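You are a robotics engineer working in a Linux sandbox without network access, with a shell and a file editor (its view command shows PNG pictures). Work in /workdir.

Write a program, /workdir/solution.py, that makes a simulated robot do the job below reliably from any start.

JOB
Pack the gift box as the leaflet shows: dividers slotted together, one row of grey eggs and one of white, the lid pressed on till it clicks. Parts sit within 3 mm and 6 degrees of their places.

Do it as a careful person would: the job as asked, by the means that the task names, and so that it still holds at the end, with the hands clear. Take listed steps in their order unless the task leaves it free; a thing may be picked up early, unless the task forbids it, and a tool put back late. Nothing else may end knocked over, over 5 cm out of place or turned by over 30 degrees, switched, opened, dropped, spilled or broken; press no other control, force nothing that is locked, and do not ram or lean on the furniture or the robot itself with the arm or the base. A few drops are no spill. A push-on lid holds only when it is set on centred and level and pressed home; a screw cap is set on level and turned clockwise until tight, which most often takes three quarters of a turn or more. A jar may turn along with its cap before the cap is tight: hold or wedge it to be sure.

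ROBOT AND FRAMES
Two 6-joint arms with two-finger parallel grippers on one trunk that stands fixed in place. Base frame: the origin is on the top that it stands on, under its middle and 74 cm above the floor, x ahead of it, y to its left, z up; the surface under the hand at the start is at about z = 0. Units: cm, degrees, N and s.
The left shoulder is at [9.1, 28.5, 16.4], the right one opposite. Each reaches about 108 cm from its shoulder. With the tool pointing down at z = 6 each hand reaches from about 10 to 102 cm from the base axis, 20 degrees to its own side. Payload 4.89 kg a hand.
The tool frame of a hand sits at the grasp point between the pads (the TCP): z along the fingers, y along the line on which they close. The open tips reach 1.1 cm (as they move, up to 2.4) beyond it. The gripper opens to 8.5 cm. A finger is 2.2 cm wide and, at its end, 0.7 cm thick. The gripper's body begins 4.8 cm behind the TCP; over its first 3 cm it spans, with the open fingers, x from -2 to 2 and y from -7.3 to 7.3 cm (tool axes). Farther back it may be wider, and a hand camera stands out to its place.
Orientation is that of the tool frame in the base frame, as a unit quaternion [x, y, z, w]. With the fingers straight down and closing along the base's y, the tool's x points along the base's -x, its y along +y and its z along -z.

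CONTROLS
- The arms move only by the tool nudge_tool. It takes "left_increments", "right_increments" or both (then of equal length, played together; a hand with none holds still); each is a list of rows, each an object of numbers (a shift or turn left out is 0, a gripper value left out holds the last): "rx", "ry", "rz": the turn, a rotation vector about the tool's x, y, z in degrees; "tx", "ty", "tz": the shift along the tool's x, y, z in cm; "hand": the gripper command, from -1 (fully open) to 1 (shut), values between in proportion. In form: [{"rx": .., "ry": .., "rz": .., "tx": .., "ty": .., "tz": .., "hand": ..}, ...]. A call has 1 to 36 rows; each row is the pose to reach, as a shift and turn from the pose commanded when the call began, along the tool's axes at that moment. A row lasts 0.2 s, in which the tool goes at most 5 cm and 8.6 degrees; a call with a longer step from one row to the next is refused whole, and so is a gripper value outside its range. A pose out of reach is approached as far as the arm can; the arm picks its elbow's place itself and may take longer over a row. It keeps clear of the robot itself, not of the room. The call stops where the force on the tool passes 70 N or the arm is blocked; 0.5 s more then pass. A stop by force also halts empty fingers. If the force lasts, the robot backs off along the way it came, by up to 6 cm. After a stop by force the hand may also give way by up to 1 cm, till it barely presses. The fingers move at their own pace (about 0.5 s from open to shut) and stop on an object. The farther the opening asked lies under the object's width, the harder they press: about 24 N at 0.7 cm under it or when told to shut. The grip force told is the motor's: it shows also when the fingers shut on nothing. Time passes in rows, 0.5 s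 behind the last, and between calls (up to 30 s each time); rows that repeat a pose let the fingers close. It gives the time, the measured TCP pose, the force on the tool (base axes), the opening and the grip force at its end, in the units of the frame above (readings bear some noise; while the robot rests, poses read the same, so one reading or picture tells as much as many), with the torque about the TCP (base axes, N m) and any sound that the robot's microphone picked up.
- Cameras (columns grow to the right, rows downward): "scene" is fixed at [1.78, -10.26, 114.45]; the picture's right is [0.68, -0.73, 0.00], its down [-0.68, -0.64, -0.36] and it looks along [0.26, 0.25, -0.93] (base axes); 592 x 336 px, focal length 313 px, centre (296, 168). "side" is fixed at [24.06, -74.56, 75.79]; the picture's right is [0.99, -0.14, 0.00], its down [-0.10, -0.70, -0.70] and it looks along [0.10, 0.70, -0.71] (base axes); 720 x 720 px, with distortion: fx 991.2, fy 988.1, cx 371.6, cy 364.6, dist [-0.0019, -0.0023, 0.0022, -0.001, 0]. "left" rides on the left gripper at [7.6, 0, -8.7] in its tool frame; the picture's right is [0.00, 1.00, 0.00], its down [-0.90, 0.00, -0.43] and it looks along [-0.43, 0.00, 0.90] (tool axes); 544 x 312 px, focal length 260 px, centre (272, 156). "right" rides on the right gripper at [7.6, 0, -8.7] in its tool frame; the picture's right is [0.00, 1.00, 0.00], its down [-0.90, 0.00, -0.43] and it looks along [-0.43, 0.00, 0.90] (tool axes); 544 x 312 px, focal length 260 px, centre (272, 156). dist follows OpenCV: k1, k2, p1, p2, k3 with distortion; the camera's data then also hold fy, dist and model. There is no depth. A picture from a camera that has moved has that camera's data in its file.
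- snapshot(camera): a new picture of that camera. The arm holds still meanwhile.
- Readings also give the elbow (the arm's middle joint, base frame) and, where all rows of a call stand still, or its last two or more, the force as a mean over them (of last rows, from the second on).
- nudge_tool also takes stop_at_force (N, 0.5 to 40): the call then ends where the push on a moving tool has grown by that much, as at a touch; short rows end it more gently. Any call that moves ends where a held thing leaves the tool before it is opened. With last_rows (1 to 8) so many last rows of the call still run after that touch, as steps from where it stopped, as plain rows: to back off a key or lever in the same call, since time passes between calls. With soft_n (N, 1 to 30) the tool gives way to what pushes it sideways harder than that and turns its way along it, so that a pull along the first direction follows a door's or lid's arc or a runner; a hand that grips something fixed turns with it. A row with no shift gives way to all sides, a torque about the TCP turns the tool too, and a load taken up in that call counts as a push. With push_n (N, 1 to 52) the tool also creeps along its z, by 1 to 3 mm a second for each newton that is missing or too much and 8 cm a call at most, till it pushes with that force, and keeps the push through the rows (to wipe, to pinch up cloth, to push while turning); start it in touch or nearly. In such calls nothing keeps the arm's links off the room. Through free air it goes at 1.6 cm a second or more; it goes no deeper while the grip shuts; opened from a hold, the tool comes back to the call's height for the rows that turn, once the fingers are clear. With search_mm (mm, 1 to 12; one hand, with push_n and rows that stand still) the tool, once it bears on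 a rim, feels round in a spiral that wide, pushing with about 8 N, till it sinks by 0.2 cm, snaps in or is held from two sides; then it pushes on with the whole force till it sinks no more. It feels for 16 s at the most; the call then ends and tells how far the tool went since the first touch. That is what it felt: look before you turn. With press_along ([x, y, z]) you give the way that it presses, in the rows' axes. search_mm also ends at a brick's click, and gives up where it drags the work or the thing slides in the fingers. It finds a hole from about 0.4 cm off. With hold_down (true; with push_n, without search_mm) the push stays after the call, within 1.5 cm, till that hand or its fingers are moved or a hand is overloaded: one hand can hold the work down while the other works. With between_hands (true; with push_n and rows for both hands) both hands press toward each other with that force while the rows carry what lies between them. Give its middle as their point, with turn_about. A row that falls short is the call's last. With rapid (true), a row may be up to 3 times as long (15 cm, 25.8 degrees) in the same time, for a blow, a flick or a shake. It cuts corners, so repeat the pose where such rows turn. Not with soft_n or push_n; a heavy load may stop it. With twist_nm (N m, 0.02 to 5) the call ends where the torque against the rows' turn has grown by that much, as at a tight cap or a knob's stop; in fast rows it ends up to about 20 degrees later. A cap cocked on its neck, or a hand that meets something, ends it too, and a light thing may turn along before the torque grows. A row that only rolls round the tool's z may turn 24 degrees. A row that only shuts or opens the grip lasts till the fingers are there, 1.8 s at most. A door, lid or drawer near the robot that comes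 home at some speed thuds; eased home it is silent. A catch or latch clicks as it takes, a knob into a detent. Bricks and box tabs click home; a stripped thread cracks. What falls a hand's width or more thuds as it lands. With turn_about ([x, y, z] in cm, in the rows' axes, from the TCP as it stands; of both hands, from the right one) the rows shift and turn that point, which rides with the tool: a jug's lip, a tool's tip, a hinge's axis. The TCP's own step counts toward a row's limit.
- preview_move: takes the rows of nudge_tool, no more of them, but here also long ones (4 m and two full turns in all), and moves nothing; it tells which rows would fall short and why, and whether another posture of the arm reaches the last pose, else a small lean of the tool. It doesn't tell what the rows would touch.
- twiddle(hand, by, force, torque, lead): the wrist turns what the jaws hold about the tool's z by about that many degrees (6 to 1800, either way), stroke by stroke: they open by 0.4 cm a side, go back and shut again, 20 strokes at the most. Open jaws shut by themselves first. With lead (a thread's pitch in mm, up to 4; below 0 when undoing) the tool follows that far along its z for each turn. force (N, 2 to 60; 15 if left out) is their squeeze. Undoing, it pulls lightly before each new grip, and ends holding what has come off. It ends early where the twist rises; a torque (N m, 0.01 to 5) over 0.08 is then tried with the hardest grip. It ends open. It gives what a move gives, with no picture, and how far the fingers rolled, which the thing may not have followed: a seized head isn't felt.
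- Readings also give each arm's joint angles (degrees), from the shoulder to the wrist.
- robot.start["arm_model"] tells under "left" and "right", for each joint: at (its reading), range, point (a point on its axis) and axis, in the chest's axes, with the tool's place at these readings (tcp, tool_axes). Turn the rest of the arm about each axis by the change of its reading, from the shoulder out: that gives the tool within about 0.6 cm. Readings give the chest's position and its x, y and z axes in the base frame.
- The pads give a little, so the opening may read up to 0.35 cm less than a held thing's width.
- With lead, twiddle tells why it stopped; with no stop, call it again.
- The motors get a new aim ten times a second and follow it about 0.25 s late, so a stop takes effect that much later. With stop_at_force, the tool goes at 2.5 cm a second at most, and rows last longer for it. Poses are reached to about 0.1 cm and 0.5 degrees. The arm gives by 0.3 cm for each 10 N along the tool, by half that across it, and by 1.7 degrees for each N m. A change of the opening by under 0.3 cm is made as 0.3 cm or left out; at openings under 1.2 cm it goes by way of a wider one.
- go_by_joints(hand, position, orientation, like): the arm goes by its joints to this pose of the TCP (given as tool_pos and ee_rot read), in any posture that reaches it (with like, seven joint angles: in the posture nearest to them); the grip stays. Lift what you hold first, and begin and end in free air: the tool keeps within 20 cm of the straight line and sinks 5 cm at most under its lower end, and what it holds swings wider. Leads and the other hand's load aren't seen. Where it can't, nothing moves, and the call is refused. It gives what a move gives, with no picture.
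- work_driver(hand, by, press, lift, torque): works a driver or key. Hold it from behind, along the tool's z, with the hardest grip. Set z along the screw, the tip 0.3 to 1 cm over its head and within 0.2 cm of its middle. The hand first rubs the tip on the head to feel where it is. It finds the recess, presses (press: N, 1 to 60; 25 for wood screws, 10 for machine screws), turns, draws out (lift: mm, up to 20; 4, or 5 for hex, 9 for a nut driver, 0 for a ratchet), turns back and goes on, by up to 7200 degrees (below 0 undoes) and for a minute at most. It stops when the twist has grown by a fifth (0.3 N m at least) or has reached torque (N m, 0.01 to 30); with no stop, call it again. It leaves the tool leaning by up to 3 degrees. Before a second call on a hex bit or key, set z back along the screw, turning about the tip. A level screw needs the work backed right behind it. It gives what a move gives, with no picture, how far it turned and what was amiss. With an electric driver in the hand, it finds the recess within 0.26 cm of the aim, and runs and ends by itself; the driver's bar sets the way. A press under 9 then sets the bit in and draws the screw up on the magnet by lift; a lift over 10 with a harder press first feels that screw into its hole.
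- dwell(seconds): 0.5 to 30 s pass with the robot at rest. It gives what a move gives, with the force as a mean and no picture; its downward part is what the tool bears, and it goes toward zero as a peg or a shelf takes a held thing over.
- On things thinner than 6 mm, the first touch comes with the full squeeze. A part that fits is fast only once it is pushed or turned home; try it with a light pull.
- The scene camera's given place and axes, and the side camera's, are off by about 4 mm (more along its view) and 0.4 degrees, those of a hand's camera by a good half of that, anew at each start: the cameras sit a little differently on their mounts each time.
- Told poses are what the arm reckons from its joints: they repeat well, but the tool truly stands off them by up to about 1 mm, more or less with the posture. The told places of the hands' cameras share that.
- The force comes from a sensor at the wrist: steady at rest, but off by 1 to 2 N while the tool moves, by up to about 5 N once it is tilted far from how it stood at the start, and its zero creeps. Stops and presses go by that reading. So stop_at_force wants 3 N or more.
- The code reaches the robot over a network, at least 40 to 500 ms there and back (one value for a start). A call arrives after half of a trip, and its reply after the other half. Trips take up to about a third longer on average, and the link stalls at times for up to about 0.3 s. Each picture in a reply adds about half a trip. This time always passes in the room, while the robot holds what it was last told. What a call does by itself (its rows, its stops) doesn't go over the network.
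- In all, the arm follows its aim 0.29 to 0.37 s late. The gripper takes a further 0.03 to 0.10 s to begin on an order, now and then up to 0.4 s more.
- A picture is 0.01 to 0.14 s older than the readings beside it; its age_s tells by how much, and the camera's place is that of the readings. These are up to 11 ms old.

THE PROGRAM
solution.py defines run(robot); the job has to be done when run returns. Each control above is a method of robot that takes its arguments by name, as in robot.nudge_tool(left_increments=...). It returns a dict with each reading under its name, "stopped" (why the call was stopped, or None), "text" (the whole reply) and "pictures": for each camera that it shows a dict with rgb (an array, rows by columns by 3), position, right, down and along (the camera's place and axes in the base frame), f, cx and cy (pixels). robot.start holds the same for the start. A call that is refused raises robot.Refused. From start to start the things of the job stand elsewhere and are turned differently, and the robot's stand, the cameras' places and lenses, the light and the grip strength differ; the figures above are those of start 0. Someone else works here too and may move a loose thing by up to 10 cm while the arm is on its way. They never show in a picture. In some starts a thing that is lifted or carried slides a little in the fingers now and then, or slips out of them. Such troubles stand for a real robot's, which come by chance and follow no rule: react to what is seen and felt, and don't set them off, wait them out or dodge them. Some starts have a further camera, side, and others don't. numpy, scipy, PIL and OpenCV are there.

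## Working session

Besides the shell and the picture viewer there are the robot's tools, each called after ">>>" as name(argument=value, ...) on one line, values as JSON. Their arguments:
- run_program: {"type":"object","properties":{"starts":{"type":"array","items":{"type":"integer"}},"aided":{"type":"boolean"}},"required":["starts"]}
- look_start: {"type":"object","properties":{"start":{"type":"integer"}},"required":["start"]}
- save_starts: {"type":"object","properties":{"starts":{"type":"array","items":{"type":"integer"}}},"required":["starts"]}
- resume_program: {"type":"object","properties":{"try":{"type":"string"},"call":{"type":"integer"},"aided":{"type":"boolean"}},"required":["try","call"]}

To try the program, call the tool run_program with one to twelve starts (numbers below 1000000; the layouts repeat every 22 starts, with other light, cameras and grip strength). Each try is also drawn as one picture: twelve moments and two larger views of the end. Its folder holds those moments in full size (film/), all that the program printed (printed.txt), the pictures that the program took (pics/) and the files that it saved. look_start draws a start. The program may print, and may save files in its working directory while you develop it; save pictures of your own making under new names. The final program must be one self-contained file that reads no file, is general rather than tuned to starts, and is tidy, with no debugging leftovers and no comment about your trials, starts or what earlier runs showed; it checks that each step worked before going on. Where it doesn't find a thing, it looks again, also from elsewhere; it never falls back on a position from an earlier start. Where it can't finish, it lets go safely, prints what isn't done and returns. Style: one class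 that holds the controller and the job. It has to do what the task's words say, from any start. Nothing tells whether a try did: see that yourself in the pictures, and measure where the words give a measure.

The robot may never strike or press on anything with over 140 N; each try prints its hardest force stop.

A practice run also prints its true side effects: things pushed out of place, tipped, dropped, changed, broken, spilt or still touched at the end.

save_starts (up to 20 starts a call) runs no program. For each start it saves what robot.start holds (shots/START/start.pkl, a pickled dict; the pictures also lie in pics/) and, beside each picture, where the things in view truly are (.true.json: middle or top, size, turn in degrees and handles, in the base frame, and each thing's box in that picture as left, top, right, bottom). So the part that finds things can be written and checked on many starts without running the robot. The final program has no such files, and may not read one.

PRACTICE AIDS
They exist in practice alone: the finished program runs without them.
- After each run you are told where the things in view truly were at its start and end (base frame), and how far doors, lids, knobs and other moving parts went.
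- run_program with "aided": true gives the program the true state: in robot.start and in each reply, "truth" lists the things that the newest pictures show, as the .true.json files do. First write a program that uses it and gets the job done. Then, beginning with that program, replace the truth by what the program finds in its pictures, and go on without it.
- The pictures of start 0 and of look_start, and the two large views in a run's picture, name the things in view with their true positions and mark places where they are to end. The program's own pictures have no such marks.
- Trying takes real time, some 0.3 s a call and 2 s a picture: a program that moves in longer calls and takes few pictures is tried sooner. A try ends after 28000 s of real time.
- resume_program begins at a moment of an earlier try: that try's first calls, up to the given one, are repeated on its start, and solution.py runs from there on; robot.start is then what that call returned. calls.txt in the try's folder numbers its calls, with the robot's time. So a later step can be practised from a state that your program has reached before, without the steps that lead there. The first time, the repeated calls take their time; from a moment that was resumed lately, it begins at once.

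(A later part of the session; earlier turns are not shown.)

```bash
cd /workdir; sed -n 420,800p solution.py
```

```text
        vias = ends.mean(0) + noise * (20, 25, 10, 70, 10, 0)
        vias[:, [0, 2]] = np.abs(vias[:, [0, 2]] - (20, low)) + (20, low)
        vias = unwound(vias)
        vias = vias[(gaps(cartesian(vias)) > 0.4 * MARGINS).all(1)]
        heights = low + 4, ends[:, 2].max(), ends[:, 2].max() + 6, 38
        ways = [[], *[[via] for via in vias[:20]]]
        ways += [[raised(corner, max(height - corner[2], 0)) for corner in ends] for height in heights]
        ways += [[via] for via in vias[20:]] + list(zip(vias, vias[::-1]))
        for share, way in product((1, 0.4), ways):
            legs = zip([start, *way], [*way, end])
            corners = [np.linspace(a, b, int(abs(b[1] - a[1]) / 25) + 1, endpoint=False) for a, b in legs]
            path = self.path(cartesian(np.vstack([*corners, end])))
            if free(path, share):
                return path
        return None

    def reach(self, hand, goal, then=()):
        """Takes a hand to a goal in free air, if there is a way. An empty other hand makes room
        for that and for the poses that follow."""
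        other, poses = OTHER[hand], np.array([goal, *then])
        places = [self.pose(other), *([] if self.load[other] else self.rests(other))]
        room = [min(self.shared_room(hand, poses, self.opening(hand), self.load[hand], place).min(), 2.5)
                for place in places]
        for index in sorted(np.flatnonzero(np.greater(room, -0.7)), key=lambda index: -room[index]):
            path = self.route(hand, goal, places[index])
            aside = self.route(other, places[index], self.pose(hand)) if index and path is not None else []
            if path is not None and aside is not None:
                if self.follow(other, aside) or self.follow(hand, path):
                    raise RuntimeError('an arm was stopped on its way')
                return True
        return False

    def travel(self, hand, goal, then=()):
        if not self.reach(hand, goal, then):
            raise RuntimeError(f'there is no free way for the {hand} arm')

    # ------------------------------------------------------------------ seeing

    def look(self, hand):
        """A picture from a hand's camera, balanced so that the work top is grey."""
        shot = self.robot.snapshot(camera=hand)['pictures'][hand]
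        rgb = shot['rgb'].astype(np.float32)
        picture = SimpleNamespace(hand=hand, pose=self.pose(hand), f=shot['f'],
                                  centre=np.array([shot['cx'], shot['cy']]) - 0.5)
        rows, columns = np.indices(rgb.shape[:2])
        flat = (np.dstack([columns, rows]) - picture.centre) / picture.f
        picture.rays = unit(np.dstack([flat, np.ones(rows.shape)])).astype(np.float32)
        picture.seen = ~self.robot_mask(picture)
        colours = cv2.blur(rgb, (5, 5))[picture.seen][::7]
        colours = colours[(colours.min(1) > 50) & (colours.max(1) < 245)]
        tints = np.log(colours / colours[:, 1:2])
        for radius in (0.2, 0.12, 0.08, 0.05)[0 if picture.pose[2] > 30 else 2:]:
            near = np.linalg.norm(tints - self.tint[hand], axis=1) < radius
            if near.sum() > 2000:
                self.tint[hand] = np.median(tints[near], axis=0)
        picture.rgb = (rgb / np.exp(self.tint[hand])).astype(np.float32)
        return picture

    def camera(self, picture):
        return matrix(picture.pose) @ self.mount[picture.hand]

    def project(self, picture, points):
        """Pixels and depths of points given in the base frame."""
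        local = carry(np.linalg.inv(self.camera(picture)), points)
        depth = np.maximum(local[..., 2], 0.5)
        return local[..., :2] / depth[..., None] * picture.f + picture.centre, depth

    def on_level(self, picture, height):
        """For each pixel, the point where its ray comes down to a height."""
        camera = self.camera(picture)
        rays = picture.rays @ camera[:3, :3].T
        return camera[:3, 3] + rays * (camera[2, 3] - height) / np.maximum(-rays[..., 2:], 0.01)

    def share(self, picture, points, mask):
        """The share of some points that a picture shows within a mask."""
        pixels = self.project(picture, points)[0].astype(np.float32)
        return cv2.remap(mask.astype(np.uint8), pixels[None], None, cv2.INTER_NEAREST).mean()

    def cover(self, picture, points):
        """The pixels within the outline of some points."""
        mask = np.zeros(picture.rays.shape[:2], np.uint8)
        cv2.fillConvexPoly(mask, cv2.convexHull(self.project(picture, points)[0].round().astype(np.int32)), 1)
        return mask > 0

    def robot_mask(self, picture):
        """The pixels in which the robot hides the work top."""
        hand, other = picture.hand, OTHER[picture.hand]
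        post = np.r_[np.linspace((-11, 0, 8.6), (6, 0, 8.6), 6), np.linspace((0, 0, 3), (-16, 0, 74), 20)]
        centres = np.r_[self.arm(hand, picture.pose)[0][0, :WRIST - 4], post,
                        self.arm(other, self.pose(other), self.opening(other))[0][0]]
        radii = np.r_[RADII[:WRIST - 4], [3.5] * len(post), RADII] * 1.1
        centres = carry(np.linalg.inv(self.camera(picture)), centres)
        limit = np.sqrt(np.maximum((centres ** 2).sum(1) - radii ** 2, 1))
        coarse = (picture.rays[1::2, 1::2] @ (centres.T / limit).astype(np.float32)).max(-1) > 1
        mask = cv2.resize(coarse.astype(np.uint8), picture.rays.shape[1::-1]) > 0
        half, tip = self.opening(hand) / 2, tip_length(self.opening(hand))
        pad = [(half - 0.1, -tip - 0.15), (half + 1.0, -tip - 0.15), (half + 1.7, 2.5 - tip), (half - 0.1, 4.5 - tip)]
        link = [(half - 0.2, 3.8 - tip), (half + 2.3, 3.7 - tip), (half / 2 + 4.2, 5.3), (0.8, 6.0)]
        for side in (-1, 1):
            for outline, depth in ((pad, 1.2), (link, 1.5)):
                corners = [(x, side * y, z) for x in (-depth, depth) for y, z in outline]
                mask |= self.cover(picture, carry(matrix(picture.pose), np.array(corners)))
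        return mask

    @staticmethod
    def hues(rgb):
        """Redness and yellowness: the logarithms of red over green and of green over blue."""
        logs = np.log(np.maximum(rgb, 0) + 6)
        return logs[..., 0] - logs[..., 1], logs[..., 1] - logs[..., 2]

    def coloured(self, kind, rgb):
        """Whether colours are those of a kind of thing."""
        red, yellow = self.hues(rgb)
        if kind in DIVIDERS:
            return (yellow > 0.13) & (yellow - red > 0.05)
        if kind == 'box':
            return (red > 0.33) & (yellow < 0.03)
        if kind == 'lid':
            return (red > 0.45) | (red + yellow > 0.7)
        if kind == 'grey':
            return (red < -0.11) & (yellow < 0.03)
        return (np.abs(red + 0.03) < 0.07) & (yellow < (-0.07 if kind == 'leaflet' else -0.04))

    @staticmethod
    def outline(kind, eye):
        """Points on a thing's outline as seen from an eye, with outward normals, in its frame."""
        if kind in EGGS:
            axis = eye / EGG
            first = unit(np.cross(axis, (0.3, 1, 0.1)))
            ring = CIRCLE[:, :1] * first + CIRCLE[:, 1:2] * unit(np.cross(axis, first))
            points = axis / (axis @ axis) + ring * np.sqrt(1 - 1 / (axis @ axis))
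            return np.array([points * EGG, unit(points / EGG)])
        samples = []
        for middle, half in np.array(SHAPES[kind]):
            visible = np.sign(eye - middle) * (np.abs(eye - middle) > half)
            for along, first, second in ((0, 1, 2), (1, 2, 0), (2, 0, 1)):
                for signs in ((-1, -1), (-1, 1), (1, -1), (1, 1)):
                    if (visible[first] == signs[0]) != (visible[second] == signs[1]):
                        corner, tangent = np.zeros(3), np.eye(3)[along]
                        corner[[first, second]] = signs
                        reach = max(half[along] - 0.3, 0.05)
                        samples += [(middle + corner * half + t * tangent, tangent, corner)
                                    for t in np.linspace(-reach, reach, int(reach * 6) + 4)]
        if kind == 'lid':
            samples += [((x, 0, 3.85) + 1.56 * out, (-out[1], out[0], 0), out) for x in (-6.79, 6.79) for out in CIRCLE]
        points, tangents, outward = np.array(samples).transpose(1, 0, 2)
        normals = unit(np.cross(points - eye, tangents))
        normals *= np.sign((normals * outward).sum(1, keepdims=True))
        rays = points + 0.01 * normals - eye + 1e-9
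        free = np.ones(len(points), bool)
        for middle, half in np.array(SHAPES[kind]):
            low, high = (middle - half - eye) / rays, (middle + half - eye) / rays
            free &= np.minimum(low, high).max(1) > np.maximum(low, high).min(1)
        return np.array([points[free], normals[free]])

    @staticmethod
    def exposed(kind, frames, points):
        """Which points of a thing are sure to show: a standing divider may have its foot in a slot."""
        standing = (np.abs(frames[..., 2, 2:3]) > UPRIGHT) & (kind in DIVIDERS)
        return ~standing | (carry(frames, points)[..., 2] > np.minimum(frames[..., 2, 3:] - 0.7, SUNK))

    def edges(self, picture, kind, pixels, directions, span):
        """Looks for a thing's edge up to span pixels to either side of where it is expected.
        Gives the offsets, how clear each edge is, and which places were in view."""
        steps = np.arange(-span - 2.5, span + 2.6, 0.5)
        grid = (pixels[:, None] + directions[:, None] * steps[:, None]).astype(np.float32)
        sideways = np.float32(directions[:, None, ::-1] * (1, -1))
        profile = sum(cv2.remap(picture.rgb, grid + k * sideways, None, cv2.INTER_CUBIC) for k in (-1, 0, 1)) / 3
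        seen = cv2.remap(picture.seen.astype(np.uint8), grid, None, cv2.INTER_NEAREST) > 0
        change, (red, yellow) = profile[:, 3:-7] - profile[:, 7:-3], self.hues(profile)
        if kind in EGGS:
            strength = np.linalg.norm(2 * change - change.mean(2, keepdims=True), axis=2)
            strength = np.where(red[:, 9:-1] > 0.15, change @ (-0.4, 1.4, 1.4), strength)
            strength *= 80 / (profile.mean((1, 2))[:, None] + 30) * np.where(red[:, :-10] < 0.1, 1, 0.2)
        elif kind in DIVIDERS:
            strength = change @ (-0.3, 1.3, -1) * ((yellow > 0.09) & (yellow - red > -0.15))[:, 2:-8]
            strength *= ~self.coloured(kind, profile[:, 10:])
        else:
            strength = change @ (0.6, -0.6, 0) * (red[:, :-10] > 0.2)
            strength *= red[:, 10:] < np.maximum(0.45 * red[:, :-10], 0.15)
        before, peak, after = strength[:, :-2], strength[:, 1:-1], strength[:, 2:]
        merit = peak * ((peak >= before) & (peak > after) & (peak > 3) & seen[:, 1:-11] & seen[:, 11:-1])
        offsets = steps[6:-6] + 0.25 * (before - after) / np.minimum(before - 2 * peak + after, -1e-6)
        best = np.arange(len(peak)), (np.sqrt(merit) * np.exp(-0.5 * (steps[6:-6] / span) ** 2)).argmax(1)
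        in_view = seen[:, len(steps) // 2 - 5] & seen[:, len(steps) // 2 + 5]
        return offsets[best].clip(-span, span), np.minimum(merit[best] / 10, 1), in_view

    def fit(self, pictures, kind, pose, freedom, reach=0.6, start=np.zeros(6), camera_freedom=0.0):
        """Moves a thing until its outline lies on the edges within reach in some pictures. Freedom
        is how far each figure of its pose may be off, with x along its heading. Gives its pose, the
        share of its outline that was met, and its move in units of the freedom; start is a first
        guess at that move. With camera_freedom the camera's mount is corrected as well."""
        scale = np.r_[freedom[:3], np.radians(freedom[:2:-1]), camera_freedom * np.repeat([1, 0.02], 3)]
        axes, tilt = matrix((*pose[:4], 0, 0)) @ twist(start * scale[:6]), matrix((0, 0, 0, 0, *pose[4:]))
        moved, support = np.r_[start, np.zeros(6)], 0.0
        distance = min(apart(self.camera(picture)[:3, 3], pose) for picture in pictures)
        for span in np.r_[np.geomspace(np.clip(reach * pictures[0].f / distance, 3, 24), 2, 6).round(), 2]:
            found = []
            for picture in pictures:
                to_camera = np.linalg.inv(self.camera(picture)) @ axes
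                outline = self.outline(kind, np.linalg.inv(to_camera @ tilt)[:3, 3])
                points, normals = outline[:, self.exposed(kind, axes @ tilt, outline[0])] @ tilt[:3, :3].T
                local, turned = carry(to_camera, points), normals @ to_camera[:3, :3].T
                pixels, depth = self.project(picture, carry(axes, points))
                gain = picture.f / depth / np.linalg.norm(turned[:, :2], axis=1)
                rows = np.c_[normals, np.cross(points, normals), -turned, -np.cross(local, turned)]
                edges = self.edges(picture, kind, pixels, unit(turned[:, :2]), span)
                found.append((rows * gain[:, None] * scale, *edges))
            rows, offsets, clarity, in_view = map(np.concatenate, zip(*found))
            step = np.zeros(12)
            for tolerance in (0.5 * span, 0.25 * span, 0.2 * span):
                weights = clarity / (1 + ((offsets - rows @ step) / tolerance) ** 2) ** 2 / (0.15 * span + 0.3) ** 2
                step = np.linalg.solve(rows.T * weights @ rows + np.eye(12), rows.T * weights @ offsets - moved)
            moved += step
            met = (clarity * in_view) @ (np.abs(offsets - rows @ step) < 0.9)
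            support = met / max(in_view.sum(), 0.3 * len(rows) / len(pictures))
            axes = axes @ twist(step[:6] * scale[:6])
            self.mount[pictures[0].hand] = self.mount[pictures[0].hand] @ twist(step[6:] * scale[6:])
        return SimpleNamespace(pose=pose_of(axes @ tilt), support=support, move=moved[:6])

    def best_fit(self, pictures, kind, pose, freedom):
        """As fit, but tries again and again from other starts. Of fits that are about as good,
        the one with the smaller move is taken."""
        def merit(fit):
            return fit.support - 0.02 * np.minimum(fit.move ** 2, 6).sum()

        reach = min(3 * max(freedom[:2]), 1.2)
        best = self.fit(pictures, kind, pose, freedom, reach)
        for k in range(1, 12):
            if merit(best) < 0.95:
                start = 2 * (k * np.sqrt([2, 3, 7, 13, 11, 5]) % 1) - 1 + k % 2 * best.move
                trial = self.fit(pictures, kind, pose, freedom, reach * (1, 0.4, 0.65)[k % 3], start)
                best = max(best, trial, key=merit)
        return best

    def off_leaflet(self, picture):
        """The pixels in which the work top shows, and neither the robot nor the leaflet."""
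        x, y, _ = self.on_level(picture, 2.5).transpose(2, 0, 1)
        mask = picture.seen & (x > AREA[0] - BEHIND * (self.surveys > 1)) & (x < AREA[1]) & (np.abs(y) < AREA[2])
        if self.leaflet is None:
            return mask
        sheet = matrix(compose(self.leaflet.pose, (0, 0, 0, 0, -54, 0)))
        to_sheet = np.linalg.inv(sheet) @ self.camera(picture)
        rays = picture.rays @ to_sheet[:3, :3].T
        reach = -to_sheet[2, 3] / (rays[..., 2] + 1e-9)
        up, side = (to_sheet[axis, 3] + reach * rays[..., axis] for axis in (0, 1))
        return mask & ~((reach > 0) & (up > 0.5) & (up < 35) & (np.abs(side) < 22))

    def search(self, pictures, kind, masks):
        """The pose at which a thing covers its colour best within masks of some pictures, found by
        breeding random poses, and its misfit in cm."""
        inner, outer = PROBES[kind]
        fields, seeds = [], []
        for picture, mask in zip(pictures, masks):
            colour = self.coloured(kind, cv2.GaussianBlur(picture.rgb, (0, 0), 0.8)) & picture.seen
            colour = cv2.morphologyEx(colour.astype(np.uint8), cv2.MORPH_OPEN, np.ones((2, 2)))
            field = cv2.distanceTransform(1 - colour, cv2.DIST_L2, 3) - cv2.distanceTransform(colour, cv2.DIST_L2, 3)
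            fields.append(np.where(mask, np.minimum(field, 999), np.nan).astype(np.float32))
            seeds.append(self.on_level(picture, inner[:, 2].mean() + RESTING[kind])[(colour > 0) & mask])
        seeds = np.concatenate(seeds)
        if len(seeds) < 30:
            return None, np.inf
        poses = np.c_[self.random.choice(seeds, 4000)[:, :2], np.tile((RESTING[kind], 0, 0, 0), (4000, 1))]
        spread = np.array(UNKNOWN[kind], float)
        for round_ in range(16):
            changed = np.arange(len(poses)) >= 60 * (round_ > 0)
            poses = poses + self.random.normal(size=poses.shape) * spread * changed[:, None]
            frames, cap = matrix(poses), max(3 * 0.75 ** round_, 0.5)
            points, exposed = carry(frames, np.r_[inner, outer]), self.exposed(kind, frames, np.r_[inner, outer])
            misfit = np.maximum(-0.1 - points[:, :len(inner), 2].min(1), 0)
            for picture, field in zip(pictures, fields):
                pixels, depth = self.project(picture, points)
                away = cv2.remap(field, pixels.astype(np.float32), None, cv2.INTER_NEAREST, borderValue=np.nan)
                away = np.where(exposed, away * depth / picture.f, 0)
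                misfit = misfit + np.nan_to_num(away[:, :len(inner)].clip(0, cap), nan=0.4 * cap).mean(1)
                misfit = misfit + np.nan_to_num((-away[:, len(inner):]).clip(0, cap), nan=0.1 * cap).mean(1)
            order = np.argsort(misfit)[:60]
            poses = np.tile(poses[order], (15, 1))
            spread = np.minimum(spread, (3, 3, 1.5, 30, 15, 50)) * 0.8
        return poses[0], misfit[order[0]] / len(pictures)

    def eggs_in(self, picture, kind):
        """Fits of the eggs of a kind that a picture shows whole."""
        camera = self.camera(picture)[:3, 3]
        x, y = np.meshgrid(*[np.arange(c - 1.1 * camera[2], c + 1.1 * camera[2], 0.4) for c in camera[:2]])
        points = np.dstack([x, y, np.full(x.shape, 2.4)])
        pixels = self.project(picture, points)[0].astype(np.float32)
        top = cv2.remap(cv2.GaussianBlur(picture.rgb, (0, 0), 1), pixels, None, cv2.INTER_LINEAR)
        free = cv2.remap(self.off_leaflet(picture).astype(np.float32), pixels, None, cv2.INTER_NEAREST)
        radius = np.hypot(*np.mgrid[-11:12, -11:12]) * 0.4

        def mean(values, zone):
            kernel = zone / zone.sum()
            return cv2.filter2D(values * free, -1, kernel) / (cv2.filter2D(free, -1, kernel) + 0.02)

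        red, yellow = self.hues(top)
        if kind == 'grey':
            feature = -6 * red.clip(-0.2, 0)
        else:
            feature = np.log(top[..., 2] + 6) - 2 * yellow.clip(-0.15, 0.05)
        contrast = mean(feature, radius < 1.8) - mean(feature, (radius > 3.2) & (radius < 4.4))
        contrast *= (mean(self.coloured(kind, top).astype(np.float32), radius < 1.6) > 0.6) * free
        peaks = np.argwhere((contrast > 0.42) & (contrast == cv2.dilate(contrast, np.ones((9, 9)))))
        peaks = sorted(map(tuple, peaks), key=lambda peak: -contrast[peak])[:8]
        fits = [self.best_fit([picture], kind, np.r_[points[peak], 0, 0, 0], UNKNOWN[kind]) for peak in peaks]
        return [fit for fit in fits if fit.support > 0.7
                and self.share(picture, fit.pose[:3] + 2.3 * CIRCLE, picture.seen) > 0.8
                and self.share(picture, fit.pose[:3] + 1.3 * CIRCLE, self.coloured(kind, picture.rgb)) > 0.5]

    # ----------------------------------------------------------------- finding

    def viewpoints(self, hand, point, distance, yaws, pitches):
        """Poses from which a hand's camera sees a point from a distance, and their costs. The
        first yaw and the first pitch are those wished for. The other hand keeps room to lower a load."""
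        turns = np.array([(*point[:3], yaw, pitch, 0) for pitch in pitches for yaw in yaws])
        poses = compose(turns, (7.6 - 0.24 * distance, 0, 0.97 * distance - 8.7, 0, 0, 0))
        state = self.opening(hand), self.load[hand]
        room = np.minimum(self.own_room(hand, poses, *state, FREE_HEIGHT), self.spare_room(hand, poses, *state))
        if self.load[OTHER[hand]]:
            for height in (0, -9):
                room[self.shared_room(hand, poses, *state, raised(self.pose(OTHER[hand]), height)) < 1.7] = -9
        cost = np.abs(wrap(turns[:, 3] - yaws[0])) / 60 + np.abs(turns[:, 4] - pitches[0]) / 12
        return poses, np.where(room > -0.5, cost + 4 * np.maximum(1 - room, 0), 30)

    def view(self, hand, *wishes):
        """Takes a picture from the best of the viewpoints; gives none if none can be reached."""
        poses, costs = self.viewpoints(hand, *wishes)
        for index in np.argsort(costs)[:4]:
            if costs[index] < 30 and self.reach(hand, poses[index]):
                return [self.look(hand)]
        return []

    def look_around(self, point, distance, yaws, pitches, hands=HANDS):
        """Pictures of a point from several sides, by the hand that gets there best."""
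        wishes = [(point, distance, yaw + np.array([0, -20, 20, -45, 45]), pitches) for yaw in yaws]
        hand = min(hands, key=lambda hand: sum(self.viewpoints(hand, *wish)[1].min() for wish in wishes)
                   + 2 * (hand != self.active))
        wishes.sort(key=lambda wish: wrap(wish[2][0] - self.arm(hand, (*point[:2], 20, 0, 0, 0))[2][0]))
        pictures = [picture for wish in wishes for picture in self.view(hand, *wish)]
        if not pictures:
            raise RuntimeError('no camera gets to the place')
        return pictures

    def track(self, pictures, thing, freedom):
        """Corrects a thing's pose, if it is seen near there."""
        fit = self.best_fit(pictures, thing.kind, thing.pose, freedom)
        if fit.support >= SUPPORT[thing.kind]:
            thing.pose = facing(fit.pose, thing.pose)
        return fit.support >= SUPPORT[thing.kind]

    def spot_box(self, pictures):
        """The box, roughly, from its colour in some pictures."""
        pose, _ = self.search(pictures, 'box', [self.off_leaflet(picture) for picture in pictures])
        if pose is None:
            raise RuntimeError('the box is not seen')
        return SimpleNamespace(kind='box', pose=facing(pose, self.box.pose) if self.box else pose)

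    def find_box(self, pictures):
        if not self.track(pictures, self.box, LYING['box']):
            box = self.spot_box(pictures)
            if not self.track(pictures, box, LYING['box']):
                raise RuntimeError('the box is not seen clearly')
            self.box = box

    def calibrate(self, hand):
        """Finds how a hand's camera sits on its mount, by looking at the box from all sides."""
        given = self.mount[hand]
        yaws = self.box.pose[3] + np.array([[45, 225], [135, 315]])
        pictures = [picture for distance, sides in zip((24, 32), yaws)
                    for picture in self.look_around(self.box.pose, distance, sides, (12, 0, 25, -15), [hand])]
        for start in (self.box, self.spot_box(pictures)):
            fit = self.fit(pictures, 'box', start.pose, (1, 1, 0, 5, 0, 0), 1.2, camera_freedom=0.4)
            if fit.support > 0.8:
                self.box.pose = fit.pose
                return
            self.mount[hand] = given
        raise RuntimeError(f'the pictures of the {hand} camera do not agree')

    def inside(self):
        return [SimpleNamespace(kind=kind, pose=compose(self.box.pose, spot)) for kind, spot in self.packed]
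```

```bash
cd /workdir; ls runs/025_start100; cat dev/judge.py; cat runs/025_start103/printed.txt
```

```text
calls.txt
film
film.png
pics
printed.txt
solution.py
import sys; sys.path.insert(0,'/workdir/dev')
from offline import *
for run in sys.argv[1:]:
    sh=shots(run); T=[t for t in map(S.true_thing,sh[-1]['reading']['truth']) if t]; b=[t for t in T if t.kind=='box'][0]; out=[]
    for t in T:
        if t.kind in('box','leaflet'): continue
        best=min((S.relative(S.compose(S.compose(b.pose,f),s),t.pose) for k,s in S.SPOTS if k==t.kind for f in (np.zeros(6),S.HALF_TURN)),key=lambda e:np.linalg.norm(e[:3]))
        out.append(f"{t.kind[0]}{np.linalg.norm(best[:3]):.2f}/{abs(S.wrap(best[3],180)):.0f}")
    print(run,len(out),*out)
Setback: the short divider slipped out of the right hand.
Setback: the left arm fell short.
Setback: the left arm fell short.
```

```bash
cd /workdir; sed -n 800,1100p solution.py
```

```text
    def slot_contrast(self, pictures, kind, pose):
        """How clearly a divider's slots show where a pose puts them."""
        shifts = lattice(np.arange(-0.75, 0.8, 0.05), [0], [0])
        points = carry(matrix(pose), SLOTS[kind] + shifts[:, None])
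        total = 0
        for picture in pictures:
            pixels = self.project(picture, points)[0].astype(np.float32)
            colours = cv2.remap(picture.rgb, pixels, None, cv2.INTER_LINEAR)
            seen = cv2.remap(picture.seen.astype(np.uint8), pixels, None, cv2.INTER_NEAREST)
            yellow = colours @ (-0.3, 1.3, -1)
            dips = (np.minimum(yellow[:-20], yellow[20:]) - yellow[10:-10]) * (seen[:-20] & seen[20:])
            total += dips.mean(1).max()
        return total / len(pictures)

    def refine(self, pictures, kind, pose, freedom):
        """A fit of a divider or the lid, with a merit that also counts how much of it has its colour."""
        fit = self.fit(pictures, kind, self.best_fit(pictures, kind, pose, freedom).pose, freedom, 0.4)
        frame, inner = matrix(fit.pose), PROBES[kind][0]
        points = carry(frame, inner[self.exposed(kind, frame, inner)])
        shares = [(self.share(p, points, self.coloured(kind, p.rgb) & p.seen), self.share(p, points, p.seen))
                  for p in pictures]
        coloured, seen = np.sum(shares, 0)
        fit.merit = fit.support + coloured / max(seen, 0.3)
        return fit

    def locate(self, pictures, kind, masks):
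        """The best fit of a divider or the lid within masks of some pictures, or None."""
        fits = []
        for _ in range(3):
            pose = self.search(pictures, kind, masks)[0]
            for roll in () if pose is None else (0, 45, 90, 135) if kind in DIVIDERS else (0, -15, 15):
                fits.append(self.refine(pictures, kind, compose(pose, (0, 0, 0, 0, 0, roll)), FALLEN))
                if fits[-1].merit > 1.7:
                    return fits[-1]
        return max(fits, key=lambda fit: fit.merit, default=None)

    def settled(self, pictures, kind, fit):
        """The pose of a divider or lid, level if that fits as well and it stands or lies on the
        top. A divider's slots tell which edge is up; in doubt, one that stands is the right way up."""
        level = np.r_[fit.pose[:4], 0, 90 * np.round(fit.pose[5] / 90)]
        plain = self.refine(pictures, kind, level, (0.4, 0.6, 0.4, 3, 0, 0))
        propped = abs(level[5]) == 90 and level[2] > 1
        pose = plain.pose if plain.merit > fit.merit - 0.08 and not propped else fit.pose
        if kind == 'lid':
            return pose
        return max(pose, compose(pose, (0, 0, 0, 0, 0, 180)),
                   key=lambda way: self.slot_contrast(pictures, kind, way) + 5 * (matrix(way)[2, 2] > 0.9))

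    def poses_of(self, pictures, kind):
        """The poses at which some pictures show things of a kind that are not packed."""
        if kind in EGGS:
            fits = [fit for picture in pictures for fit in self.eggs_in(picture, kind)]
            return [fit.pose for fit in sorted(fits, key=lambda fit: -fit.support)]
        rivals = {'lid': ['box'], 'long': [], 'short': ['long']}[kind]
        known = self.inside() + [t for t in (self.box, *self.things) if t.kind in rivals]
        poses = []
        for _ in range(sum(k == kind and (k, spot) not in self.packed for k, spot in SPOTS)):
            masks = [self.off_leaflet(picture) for picture in pictures]
            for picture, mask in zip(pictures, masks):
                for middle, (length, width, height), _ in self.blocks(known):
                    corners = lattice(*np.outer(np.add((length, width, height), 0.3), (-1, 1)))
                    mask &= ~self.cover(picture, carry(matrix(middle), corners))
            fit = self.locate(pictures, kind, masks)
            if fit is None or fit.support < SUPPORT[kind]:
                break
            poses.append(self.settled(pictures, kind, fit))
            known.append(SimpleNamespace(kind=kind, pose=poses[-1]))
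        return poses

    def take_stock(self, pictures, point, radius):
        """Finds anew the loose parts within a radius of a point."""
        for kind in dict.fromkeys(kind for kind, spot in SPOTS if (kind, spot) not in self.packed):
            found = [SimpleNamespace(kind=kind, pose=pose) for pose in self.poses_of(pictures, kind)]
            self.things = [t for t in self.things if t.kind != kind or apart(t.pose, point) > radius]
            for thing in found:
                if all(t.kind != kind or apart(t.pose, thing.pose) > 2 for t in self.things + self.inside()):
                    self.things.append(thing)

    def survey(self):
        """Looks over the whole work top, from other places each time."""
        shift = 6 * min(self.surveys, 1) * CIRCLE[self.surveys * 19 % len(CIRCLE)]
        self.surveys += 1
        pictures = []
        for hand, x, y in VIEWS:
            yaws = self.pose(hand)[3] + np.arange(0, 360, 30)
            pictures += self.view(hand, shift + (x, y, 0), 48, yaws, (12, 0, 25, -15))
        pose, misfit = self.search(pictures, 'leaflet', [picture.seen for picture in pictures])
        if misfit < 0.2:
            self.leaflet = SimpleNamespace(kind='leaflet', pose=pose)
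        if self.uncalibrated:
            self.box = self.spot_box(pictures)
        while self.uncalibrated:
            self.calibrate(self.uncalibrated[-1])
            self.uncalibrated.pop()
        self.find_box(pictures)
        self.take_stock(pictures, self.box.pose, np.inf)

    def study(self, point):
        """Looks closely at what lies about a point of the work top."""
        pictures = self.look_around((*point[:2], 2), 32, point[3] + np.array([50, 130, 270]), (-12, 0, 12, 25))
        if apart(point, self.box.pose) < 15:
            self.track(pictures, self.box, LYING['box'])
        self.take_stock(pictures, np.r_[point[:2], 2], 13)
        plates = [t.pose for t in self.things if t.kind in DIVIDERS and abs(t.pose[2] - RESTING[t.kind]) < 0.5]
        if len(plates) == 3 and max(apart(plate, point) for plate in plates) < 10:
            self.stand = [SimpleNamespace(kind='stand', pose=np.r_[np.mean(plates, 0)[:2], 0, plates[0][3], 0, 0])]

    def find_slope(self, egg):
        """Looks at an egg aslant from two sides, as it can rest with one end up; tells whether it is seen."""
        pictures = self.look_around(egg.pose, 24, egg.pose[3] + np.array([90, 270]), (-25, -12, -36, 0))
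        fits = [self.best_fit(pictures, egg.kind, np.r_[egg.pose[:4], pitch, 0], SLOPING) for pitch in (0, 30, -30)]
        fit = max(fits, key=lambda fit: fit.support - abs(fit.pose[4]) / 1000)
        if fit.support >= SUPPORT[egg.kind]:
            egg.pose = facing(np.r_[fit.pose[:4], fit.pose[4] * (abs(fit.pose[4]) > 19), 0], egg.pose)
        return fit.support >= SUPPORT[egg.kind]

    def forget(self, thing):
        self.things = [t for t in self.things if t is not thing]

    # ---------------------------------------------------------------- choosing

    @staticmethod
    def grips(thing):
        """The ways to hold a thing: the hand's pose on it, the width held, a cost, and whether
        the thing can go into the box when so held. A lying divider is pinched by its long edges,
        with both fingertips at one height."""
        kind, options = thing.kind, []
        lean = np.radians(thing.pose[5])
        across, high = np.abs([[np.sin(lean), np.cos(lean)], [np.cos(lean), np.sin(lean)]]) @ (2.8, 0.3)
        for pitch, flip in product((0, 12, -12, 24, -24, 36, -36), (0, 180)):
            if kind in EGGS:
                for turn, (depth, cost) in product((0, 20, -20, 40, -40, 65, -65, 90), ((0.25, 0), (-0.85, 5))):
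                    width = 2 * np.hypot(2.25 * np.cos(np.radians(turn)), 2.75 * np.sin(np.radians(turn)))
                    grip = backed((0, 0, 0, flip + turn, pitch, 0), tip_length(width) - depth)
                    options.append((grip, width, cost + abs(pitch) / 8 + min(abs(turn), 50) / 12, True))
                continue
            along, height, width = HOLDS[kind]
            for roll in (0, 20, -20, 40, -40, 180) if kind in DIVIDERS else (0,):
                centre = compose((0, 0, 0, flip, 0, roll), (along, 0, height - 1.7, 0, pitch, 0))
                options.append((backed(centre, 1.7), width, abs(pitch) / 3 + min(abs(roll), 60) / 4, roll != 180))
            if kind in DIVIDERS and across > 1.9:
                for (out, cost), end, depth in product(EDGE_HOLDS[kind].items(), (-1, 1), (0.15, 0.35, 0.6)):
                    centre = compose((end * out, 0, 0, 0, 0, -thing.pose[5]), (0, 0, 0, flip, pitch, 0))
                    grip = backed(centre, tip_length(across) - high / 2 - depth)
                    options.append((grip, across, cost - 3 * depth + abs(pitch) / 2, False))
        return [np.array(column) for column in zip(*options)]

    def spare_room(self, hand, poses, opening, load=None):
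        """The room that an arm has at each pose when the other one rests where it is best."""
        shared = [self.shared_room(hand, poses, opening, load, rest) for rest in self.rests(OTHER[hand])]
        return np.minimum(self.own_room(hand, poses, opening, load), np.max(shared, 0))

    def choose(self, things, spot):
        """The best thing, hand and grip for filling a spot of the box."""
        plans = []
        for thing in things:
            others = [t for t in (self.box, *self.stand, *self.inside(), *self.things) if t is not thing]
            neighbours = [TOP, *self.blocks(others)]
            options = self.grips(thing)
            from_above = (matrix(thing.pose) @ matrix(options[0]))[:, 2, 2] > 0.7
            grips, widths, costs, direct = (column[from_above] for column in options)
            grasps = compose(thing.pose, grips)
            puts = [compose(compose(self.box.pose, spot), compose(flip, grips)) for flip in (np.zeros(6), HALF_TURN)]
            for hand in HANDS:
                pick = np.min([self.spare_room(hand, p, 6.5)
                               for p in (grasps, raised(grasps, 3), backed(grasps, HOVER))], 0)
                put = np.max([np.minimum(self.spare_room(hand, p, 5), self.spare_room(hand, raised(p, 7), 5))
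                              for p in puts], 0)
                room = np.minimum(np.minimum(pick, np.where(direct, put, 9)), 1.5)
                for index in np.flatnonzero(room > -2.5):
                    grasp = grasps[index]
                    tried = sum(0.5 + 0.5 * (h == hand and np.abs(relative(grasp, pose)[3:]).max() < 10)
                                for h, pose in self.failed if apart(grasp, pose) < 0.7)
                    for play in (2.0, 1.1, 0.6):
                        centres = np.concatenate([self.arm(hand, grasp, widths[index] + p)[0] for p in (0, play)])
                        gap = min(block_gaps(centres[:, JAWS:], RADII[JAWS:], neighbours).min(), 0.4)
                        tightness = 5 * max(-room[index], 0) - 3 * room[index] + 40 * max(-gap, 0) - 12 * gap
                        cost = costs[index] + tightness + 2 / play + 1.2 * (hand != self.active) + 6 * tried
                        plans.append(SimpleNamespace(cost=cost, thing=thing, hand=hand, grip=grips[index],
                                                     width=widths[index], play=play, direct=direct[index]))
                        if gap == 0.4:
                            break
        if not plans:
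            raise RuntimeError(f'no arm reaches the {NAMES[things[0].kind]}')
        return min(plans, key=lambda plan: plan.cost)

    # ------------------------------------------------------------------ taking

    def follow_thing(self, plan):
        """Looks at the thing to be taken; tells how far the pose for grasping it has moved."""
        thing, before = plan.thing, compose(plan.thing.pose, plan.grip)
        if not self.track([self.look(plan.hand)], thing, LYING[thing.kind]):
            self.forget(thing)
            raise RuntimeError(f'the {NAMES[thing.kind]} is no longer where it was seen')
        change = relative(before, compose(thing.pose, plan.grip))
        return max(np.linalg.norm(change[:3]), abs(change[3]) / 15)

    def approach(self, thing, spot):
        """Chooses how to take a thing, and brings the open hand over it."""
        for _ in range(4):
            plan = self.choose([thing], spot)
            self.active, grasp = plan.hand, compose(thing.pose, plan.grip)
            self.failed.append((plan.hand, grasp))
            self.set_grip(plan.hand, plan.width + plan.play)
            self.travel(plan.hand, backed(grasp, HOVER), [grasp])
            if self.follow_thing(plan) < 0.8:
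                return plan
            self.failed.pop()
        raise RuntimeError(f'the {NAMES[thing.kind]} does not keep its place')

    def grasp(self, plan):
        """Goes down over a thing, makes sure that it is still there, and shuts the hand on it."""
        hand, thing = plan.hand, plan.thing
        self.straight(hand, backed(compose(thing.pose, plan.grip), 4.5), stop_at_force=8)
        if self.follow_thing(plan) > 1.5:
            raise RuntimeError(f'the {NAMES[thing.kind]} was moved')
        grasp = compose(thing.pose, plan.grip)
        self.straight(hand, backed(grasp, 3.5), stop_at_force=8)
        self.straight(hand, grasp, 0.5, stop_at_force=4)
        if apart(self.pose(hand), grasp) > 0.5:
            raise RuntimeError(f'something is in the way beside the {NAMES[thing.kind]}')
        if thing.kind not in DIVIDERS and self.follow_thing(plan) > 0.8:
            raise RuntimeError(f'the {NAMES[thing.kind]} was moved')
        self.set_grip(hand, 0)
        if not 0.55 * plan.width < self.opening(hand) < 1.1 * plan.width + 0.2:
            self.set_grip(hand, plan.width + plan.play)
            raise RuntimeError(f'the {hand} hand did not get hold of the {NAMES[thing.kind]}')
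        grip = relative(self.pose(hand), thing.pose) * (1, 0, 1, 1, 1, 1)
        if thing.kind not in EGGS:
            squared = [3] if thing.kind in DIVIDERS and plan.width > 1 else [3, 5]
            grip[squared] = 180 * np.round(grip[squared] / 180)
        self.load[hand] = SimpleNamespace(kind=thing.kind, grip=grip, width=self.opening(hand), origin=self.pose(hand))
        self.forget(thing)

    def lift(self, hand):
        """Lifts a load. A divider that lies on the stand is first tipped up about its lower edge,
        as it can be wedged between the ribs."""
        thing = self.held(hand)
        rising, side = np.sign(matrix(thing.pose)[2, 2:0:-1])
        if thing.kind in DIVIDERS and self.opening(hand) > 2.4 and thing.pose[2] > 1.1:
            edge = compose(thing.pose, (0, 0, -1.4 * rising, 0, 0, 0))
            tipped = compose(edge, (0, 0, 0, 0, 0, -20 * rising * side))
            self.straight(hand, compose(tipped, relative(edge, self.pose(hand))), 0.3, stop_at_force=8)
        self.withdraw(hand, 8)

    def held(self, hand):
        load = self.load[hand]
        return SimpleNamespace(kind=load.kind, pose=compose(self.pose(hand), load.grip))

    def meetings(self, giver):
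        """Poses of a divider in the air, each with a grip for the other hand, the best first."""
        taker, load = OTHER[giver], self.load[giver]
        plates = np.array([(x, y, 24, yaw, 0, roll) for x in (26, 33, 40) for y in (-12, 0, 12)
                           for yaw in range(0, 360, 30) for roll in (-90, -55, -35, 35, 55, 90)])
        gives, meetings = compose(plates, inverse(load.grip)), []
        along, height, _ = HOLDS[load.kind]
        for flip in (0, 180):
            grip = compose((0, 0, 0, flip, 0, 0), (along, 0, height, 0, 0, 0))
            takes = compose(plates, grip)
            room = [self.own_room(giver, gives, 4, load, FREE_HEIGHT), self.own_room(giver, backed(gives, HOVER), 4)]
            for poses in (takes, backed(takes, HOVER)):
                between = sphere_gaps(self.arm(taker, poses, 3)[0], RADII, self.arm(giver, gives, 3)[0], RADII)
                room += [self.own_room(taker, poses, 3, None, FREE_HEIGHT), between - 2]
            upright = np.minimum(matrix(gives)[:, 2, 2], matrix(takes)[:, 2, 2])
            merit = np.minimum(room, 2).min(0) + np.minimum(room, 6).mean(0) / 2 + 3 * upright
            meetings += zip(merit, gives, [grip] * len(gives))
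        return [(give, grip) for _, give, grip in sorted(meetings, key=lambda meeting: -meeting[0])[:6]]

    def hand_over(self, giver):
        """Passes a divider to the other hand, which takes it by its faces, the right way up."""
        taker, load = OTHER[giver], self.load[giver]
        self.set_grip(taker, 3)
        for give, grip in self.meetings(giver):
            if self.reach(giver, give) and self.reach(taker, backed(compose(self.held(giver).pose, grip), HOVER)):
                break
        else:
            raise RuntimeError('the hands cannot meet')
        for distance in (5, 0):
            plate, by_edges = self.held(giver), load.width > 1
            if by_edges and not self.track([self.look(hand) for hand in HANDS], plate, FALLEN):
                raise RuntimeError(f'the {NAMES[load.kind]} is not seen in the {giver} hand')
            load.grip = relative(self.pose(giver), plate.pose)
            if self.straight(taker, backed(compose(plate.pose, grip), distance), 1, stop_at_force=5):
                raise RuntimeError('the hands touched')
        self.set_grip(taker, 0)
        if not 0.15 < self.opening(taker) < 0.5:
            self.set_grip(taker, 3)
            raise RuntimeError(f'the {taker} hand did not get hold of the {NAMES[load.kind]}')
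        self.load[giver] = None
        origin = compose((*load.origin[:2], 1.4, load.origin[3], 0, 0), grip)
        self.load[taker] = SimpleNamespace(kind=load.kind, grip=inverse(grip), width=self.opening(taker), origin=origin)
        self.active = taker
        self.set_grip(giver, load.width + 1.5)
        self.straight(giver, backed(self.pose(giver), HOVER))
        return taker

    # ----------------------------------------------------------------- placing

    def putting(self, hand, spot):
        """The pose of a hand whose load is at a spot of the box."""
```

```bash
cd /workdir; sed -n 1100,1330p solution.py
```

```text
        """The pose of a hand whose load is at a spot of the box."""
        return compose(compose(self.box.pose, spot), inverse(self.load[hand].grip))

    def measure(self, hand, side_view):
        """Measures how a load sits in its hand and where the box lies under it. A side view from
        the other hand shows the box that a lid covers. For a divider it shows height and slope,
        once it is tied in by the box that both cameras see."""
        held, own = self.held(hand), [self.look(hand)]
        if held.kind == 'lid':
            before, pictures = self.box.pose, own
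            if side_view:
                self.find_box(side_view)
                change = relative(before, self.box.pose)
                self.box.pose = compose(before, change * (0.4 if np.linalg.norm(change[:3]) < 0.3 else 1))
        else:
            self.find_box(own)
            tie, pictures = SimpleNamespace(kind='box', pose=self.box.pose), own + side_view
            if side_view and self.track(side_view, tie, TIED):
                side_view[0].pose = compose(self.box.pose, relative(tie.pose, side_view[0].pose))
        if not self.track(pictures, held, HELD[held.kind]) and held.kind not in EGGS:
            raise RuntimeError(f'the {NAMES[held.kind]} is not seen in the {hand} hand')
        self.load[hand].grip = relative(self.pose(hand), held.pose)

    def align(self, hand, spot):
        """Brings a load to rest just over a spot."""
        kind, other = self.load[hand].kind, OTHER[hand]
        side_view = []
        for _ in range(3):
            goal = self.putting(hand, spot)
            self.travel(hand, raised(goal, 8), [goal])
            if kind not in EGGS:
                place = raised(compose(self.box.pose, spot), 3)
                yaws = place[3] + np.add.outer((90, 270), (0, -20, 20, -40, 40)).ravel()
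                side_view = self.view(other, place, 32, yaws, (-30, -20, -40, -8))
            self.measure(hand, side_view)
            if apart(self.putting(hand, spot), goal) < 2:
                break
        for _ in range(3):
            goal = self.putting(hand, spot)
            if self.shared_room(hand, goal, self.opening(hand), self.load[hand], self.pose(other))[0] < 0.5:
                self.travel(hand, self.pose(hand), [goal])
            self.straight(hand, raised(goal, 2.4 if kind == 'lid' else 3.7), stop_at_force=8)
            self.measure(hand, [self.look(other)] if side_view and kind != 'lid' else [])
            if apart(self.putting(hand, spot), goal) < 0.25:
                break

    def hook_in(self, hand, spot):
        """Leads the end of the long divider that the camera sees between its ribs and up to the
        wall, so that the other end is sure to clear the wall too."""
        end = -np.sign(np.cos(np.radians(self.load[hand].grip[3])))
        corner = np.array([9.25 * end, 0, -1.4, 0, 0, 0])
        for inward, height, slope in ((0.25, 3.5, 5), (0.25, 2.15, 5), (-0.15, 2.15, 5), (-0.15, 2.15, 0)):
            tilted = compose(corner + (-inward * end, 0, height, 0, slope * end, 0), -corner)
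            if self.straight(hand, self.putting(hand, compose(spot, tilted)), 0.4, stop_at_force=6):
                return False
        return True

    def lower(self, hand, spot):
        """Lowers a load into a spot; tells whether it went home."""
        kind, goal = self.load[hand].kind, self.putting(hand, spot)
        if kind == 'long':
            if not self.hook_in(hand, spot):
                return False
        else:
            self.straight(hand, np.r_[goal[:2], self.pose(hand)[2], goal[3:]])
        if kind in EGGS:
            tips = (self.arm(hand, goal, self.opening(hand))[0][0, FINGERS:, 2] - RADII[FINGERS:]).min()
            goal = raised(goal, max(RIM - tips, 0))
            self.straight(hand, goal, 0.5, stop_at_force=5)
            return self.pose(hand)[2] - goal[2] < 0.6
        self.clicked = False
        self.straight(hand, raised(goal, -0.3), 0.3, stop_at_force=6)
        if self.pose(hand)[2] - goal[2] > 0.9:
            return False
        self.rise(hand, -1.8, 0.2, stop_at_force=28 if kind == 'lid' else 12)
        return self.clicked if kind == 'lid' else self.pose(hand)[2] - goal[2] < 0.35

    def let_go(self, hand):
        thing, load, self.load[hand] = self.held(hand), self.load[hand], None
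        if load.kind in EGGS:
            thing.pose[2:] = min(thing.pose[2], 2.65), thing.pose[3], 0, 0
        self.things.append(thing)
        self.set_grip(hand, load.width + (0.6 if load.kind in EGGS else 1.3))
        self.withdraw(hand, 8)

    def place(self, hand, spot):
        """Puts a load into a spot, either way round, and lets go."""
        def comfort(way):
            goal = self.putting(hand, way)
            room = self.spare_room(hand, [goal, raised(goal, 8)], self.opening(hand), self.load[hand]).min()
            return min(room, 1.5) - abs(wrap(goal[3] - self.pose(hand)[3])) / 400

        spot = max(spot, compose(spot, HALF_TURN), key=comfort)
        for x, y in ((0, 0), (0, 0), (0.1, 0.08), (-0.1, -0.08), (-0.1, 0.08), (0.1, -0.08)):
            self.align(hand, spot)
            if self.lower(hand, compose(spot, (x, y, 0, 0, 0, 0))):
                return self.let_go(hand)
            self.rise(hand, 4, 1)
        self.jams += 1
        raise RuntimeError(f'the {NAMES[self.load[hand].kind]} does not go into its place')

    def set_right(self, hand, pose, spot):
        """Brings an egg that has been gripped where it lay in its cell level and to the cell's middle."""
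        self.load[hand].grip = relative(self.pose(hand), np.r_[pose[:2], spot[2], pose[3:5], 0]) * (1, 0, 1, 1, 1, 1)
        self.rise(hand, 0.3)
        self.lower(hand, facing(spot, relative(self.box.pose, pose)))
        self.let_go(hand)

    # ----------------------------------------------------------------- the job

    def loose(self, kind, spot, distance):
        """The parts of a kind that lie within a distance of a spot and are not yet known to sit well."""
        return [t for t in self.things if t.kind == kind and apart(t.pose, compose(self.box.pose, spot)) < distance]

    def misfit(self, thing, spot):
        """How far a part is off its spot, seen from two sides, as a share of what is allowed."""
        kind = thing.kind
        if kind in EGGS:
            self.find_slope(thing)
        height, pitches = thing.pose[2], (12, 0, 25) if kind in EGGS else (-25, -12, 0, 12)
        pictures = self.look_around(thing.pose, 26, thing.pose[3] + np.array([90, 270]), pitches)
        if kind != 'lid':
            self.find_box(pictures)
        if not self.track(pictures, thing, PLACED[kind]):
            raise RuntimeError(f'the {NAMES[kind]} is not seen where it was put')
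        if kind in EGGS:
            thing.pose[2] = height
        x, y, z, yaw, pitch, _ = relative(compose(self.box.pose, spot), thing.pose)
        if kind == 'lid':
            return abs(z) / 1.25 if self.clicked else np.inf
        if kind in EGGS:
            return max(np.hypot(x, y) / 0.3, z / 1.1, abs(wrap(yaw, 180)) / 6, abs(pitch) / 6)
        return max(abs(x) / 1.25, abs(y) / 0.45, z / 0.6, abs(wrap(yaw, 180)) / 6, abs(pitch) / 4.4)

    def select(self, kind, spot):
        """The part to take for a spot, after a close look at it. One that lies wrongly there comes first."""
        def candidates():
            return self.loose(kind, spot, 4.4 if kind in EGGS else 11) or self.loose(kind, spot, np.inf)

        if not candidates():
            self.survey()
        if kind in DIVIDERS and candidates():
            self.study(self.choose(candidates(), spot).thing.pose)
        while candidates():
            thing = self.choose(candidates(), spot).thing
            if kind not in EGGS or self.loose(kind, spot, 0.9) or self.find_slope(thing):
                return thing
            self.forget(thing)
        raise RuntimeError(f'no {NAMES[kind]} is seen')

    def install(self, kind, spot):
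        """Fetches a part and puts it into a spot, or sets right an egg that lies in its cell."""
        thing = self.select(kind, spot)
        measured, in_cell = thing.pose, kind in EGGS and self.loose(kind, spot, 0.9) and abs(thing.pose[4]) < 40
        plan = self.approach(thing, spot)
        self.grasp(plan)
        if in_cell and apart(measured, thing.pose) < 0.9:
            self.set_right(plan.hand, measured, spot)
        else:
            self.lift(plan.hand)
            self.place(plan.hand if plan.direct else self.hand_over(plan.hand), spot)
        self.failed.pop()

    def free_hands(self):
        """Lifts the hands clear, and sets down what one still holds where it was taken."""
        for hand in HANDS:
            if self.pose(hand)[2] < 14:
                self.withdraw(hand, 16 - self.pose(hand)[2])
        for hand in HANDS:
            if self.load[hand]:
                origin = self.load[hand].origin
                self.travel(hand, raised(origin, 8), [origin])
                self.straight(hand, origin, 0.5, stop_at_force=4)
                self.let_go(hand)

    def fill(self, kind, spot):
        """Sees to it that a spot holds its part; tells whether it does. A part is set right until
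        it sits well within what is allowed; the margin asked for shrinks each time."""
        self.failed, self.caution, self.jams, troubled, limit = [], 0.0, 0, False, 0.6
        for attempt in range(20):
            if self.jams == 3:
                break
            try:
                if troubled:
                    self.free_hands()
                if self.uncalibrated or troubled and (attempt % 5 == 0 or self.pose(self.active)[2] > 35):
                    self.survey()
                elif troubled:
                    self.study(self.pose(self.active))
                troubled = False
                for thing in self.loose(kind, spot, 1.5):
                    misfit = self.misfit(thing, spot)
                    if misfit < limit:
                        if misfit > 1:
                            print(f'A {NAMES[kind]} could not be set as exactly as asked.')
                        self.forget(thing)
                        self.packed.add((kind, spot))
                        return True
                    limit = min(limit + 0.1 * (misfit < 2.5), 1.3)
                self.install(kind, spot)
            except (RuntimeError, self.robot.Refused) as setback:
                print(f'Setback: {setback}.')
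                troubled = True
        return False

    def pack(self):
        """Does the job. The dividers are looked at once more before the eggs go in, and the eggs
        before the lid goes on."""
        for hand in HANDS:
            self.rise(hand, 38 - self.pose(hand)[2], 4)
        dividers, eggs, lid = SPOTS[:3], SPOTS[3:-1], SPOTS[-1:]
        for kind, spot in 2 * dividers + 2 * eggs + lid:
            if (kind, spot) in self.packed:
                self.packed.remove((kind, spot))
                self.things.append(SimpleNamespace(kind=kind, pose=compose(self.box.pose, spot)))
            if not self.fill(kind, spot):
                print('Not done:', ', '.join(NAMES[k] for k, s in SPOTS if (k, s) not in self.packed))
                break
        for _ in range(3):
            try:
                return self.free_hands()
            except (RuntimeError, self.robot.Refused) as setback:
                print(f'Setback: {setback}.')


def run(robot):
    Packer(robot).pack()
```

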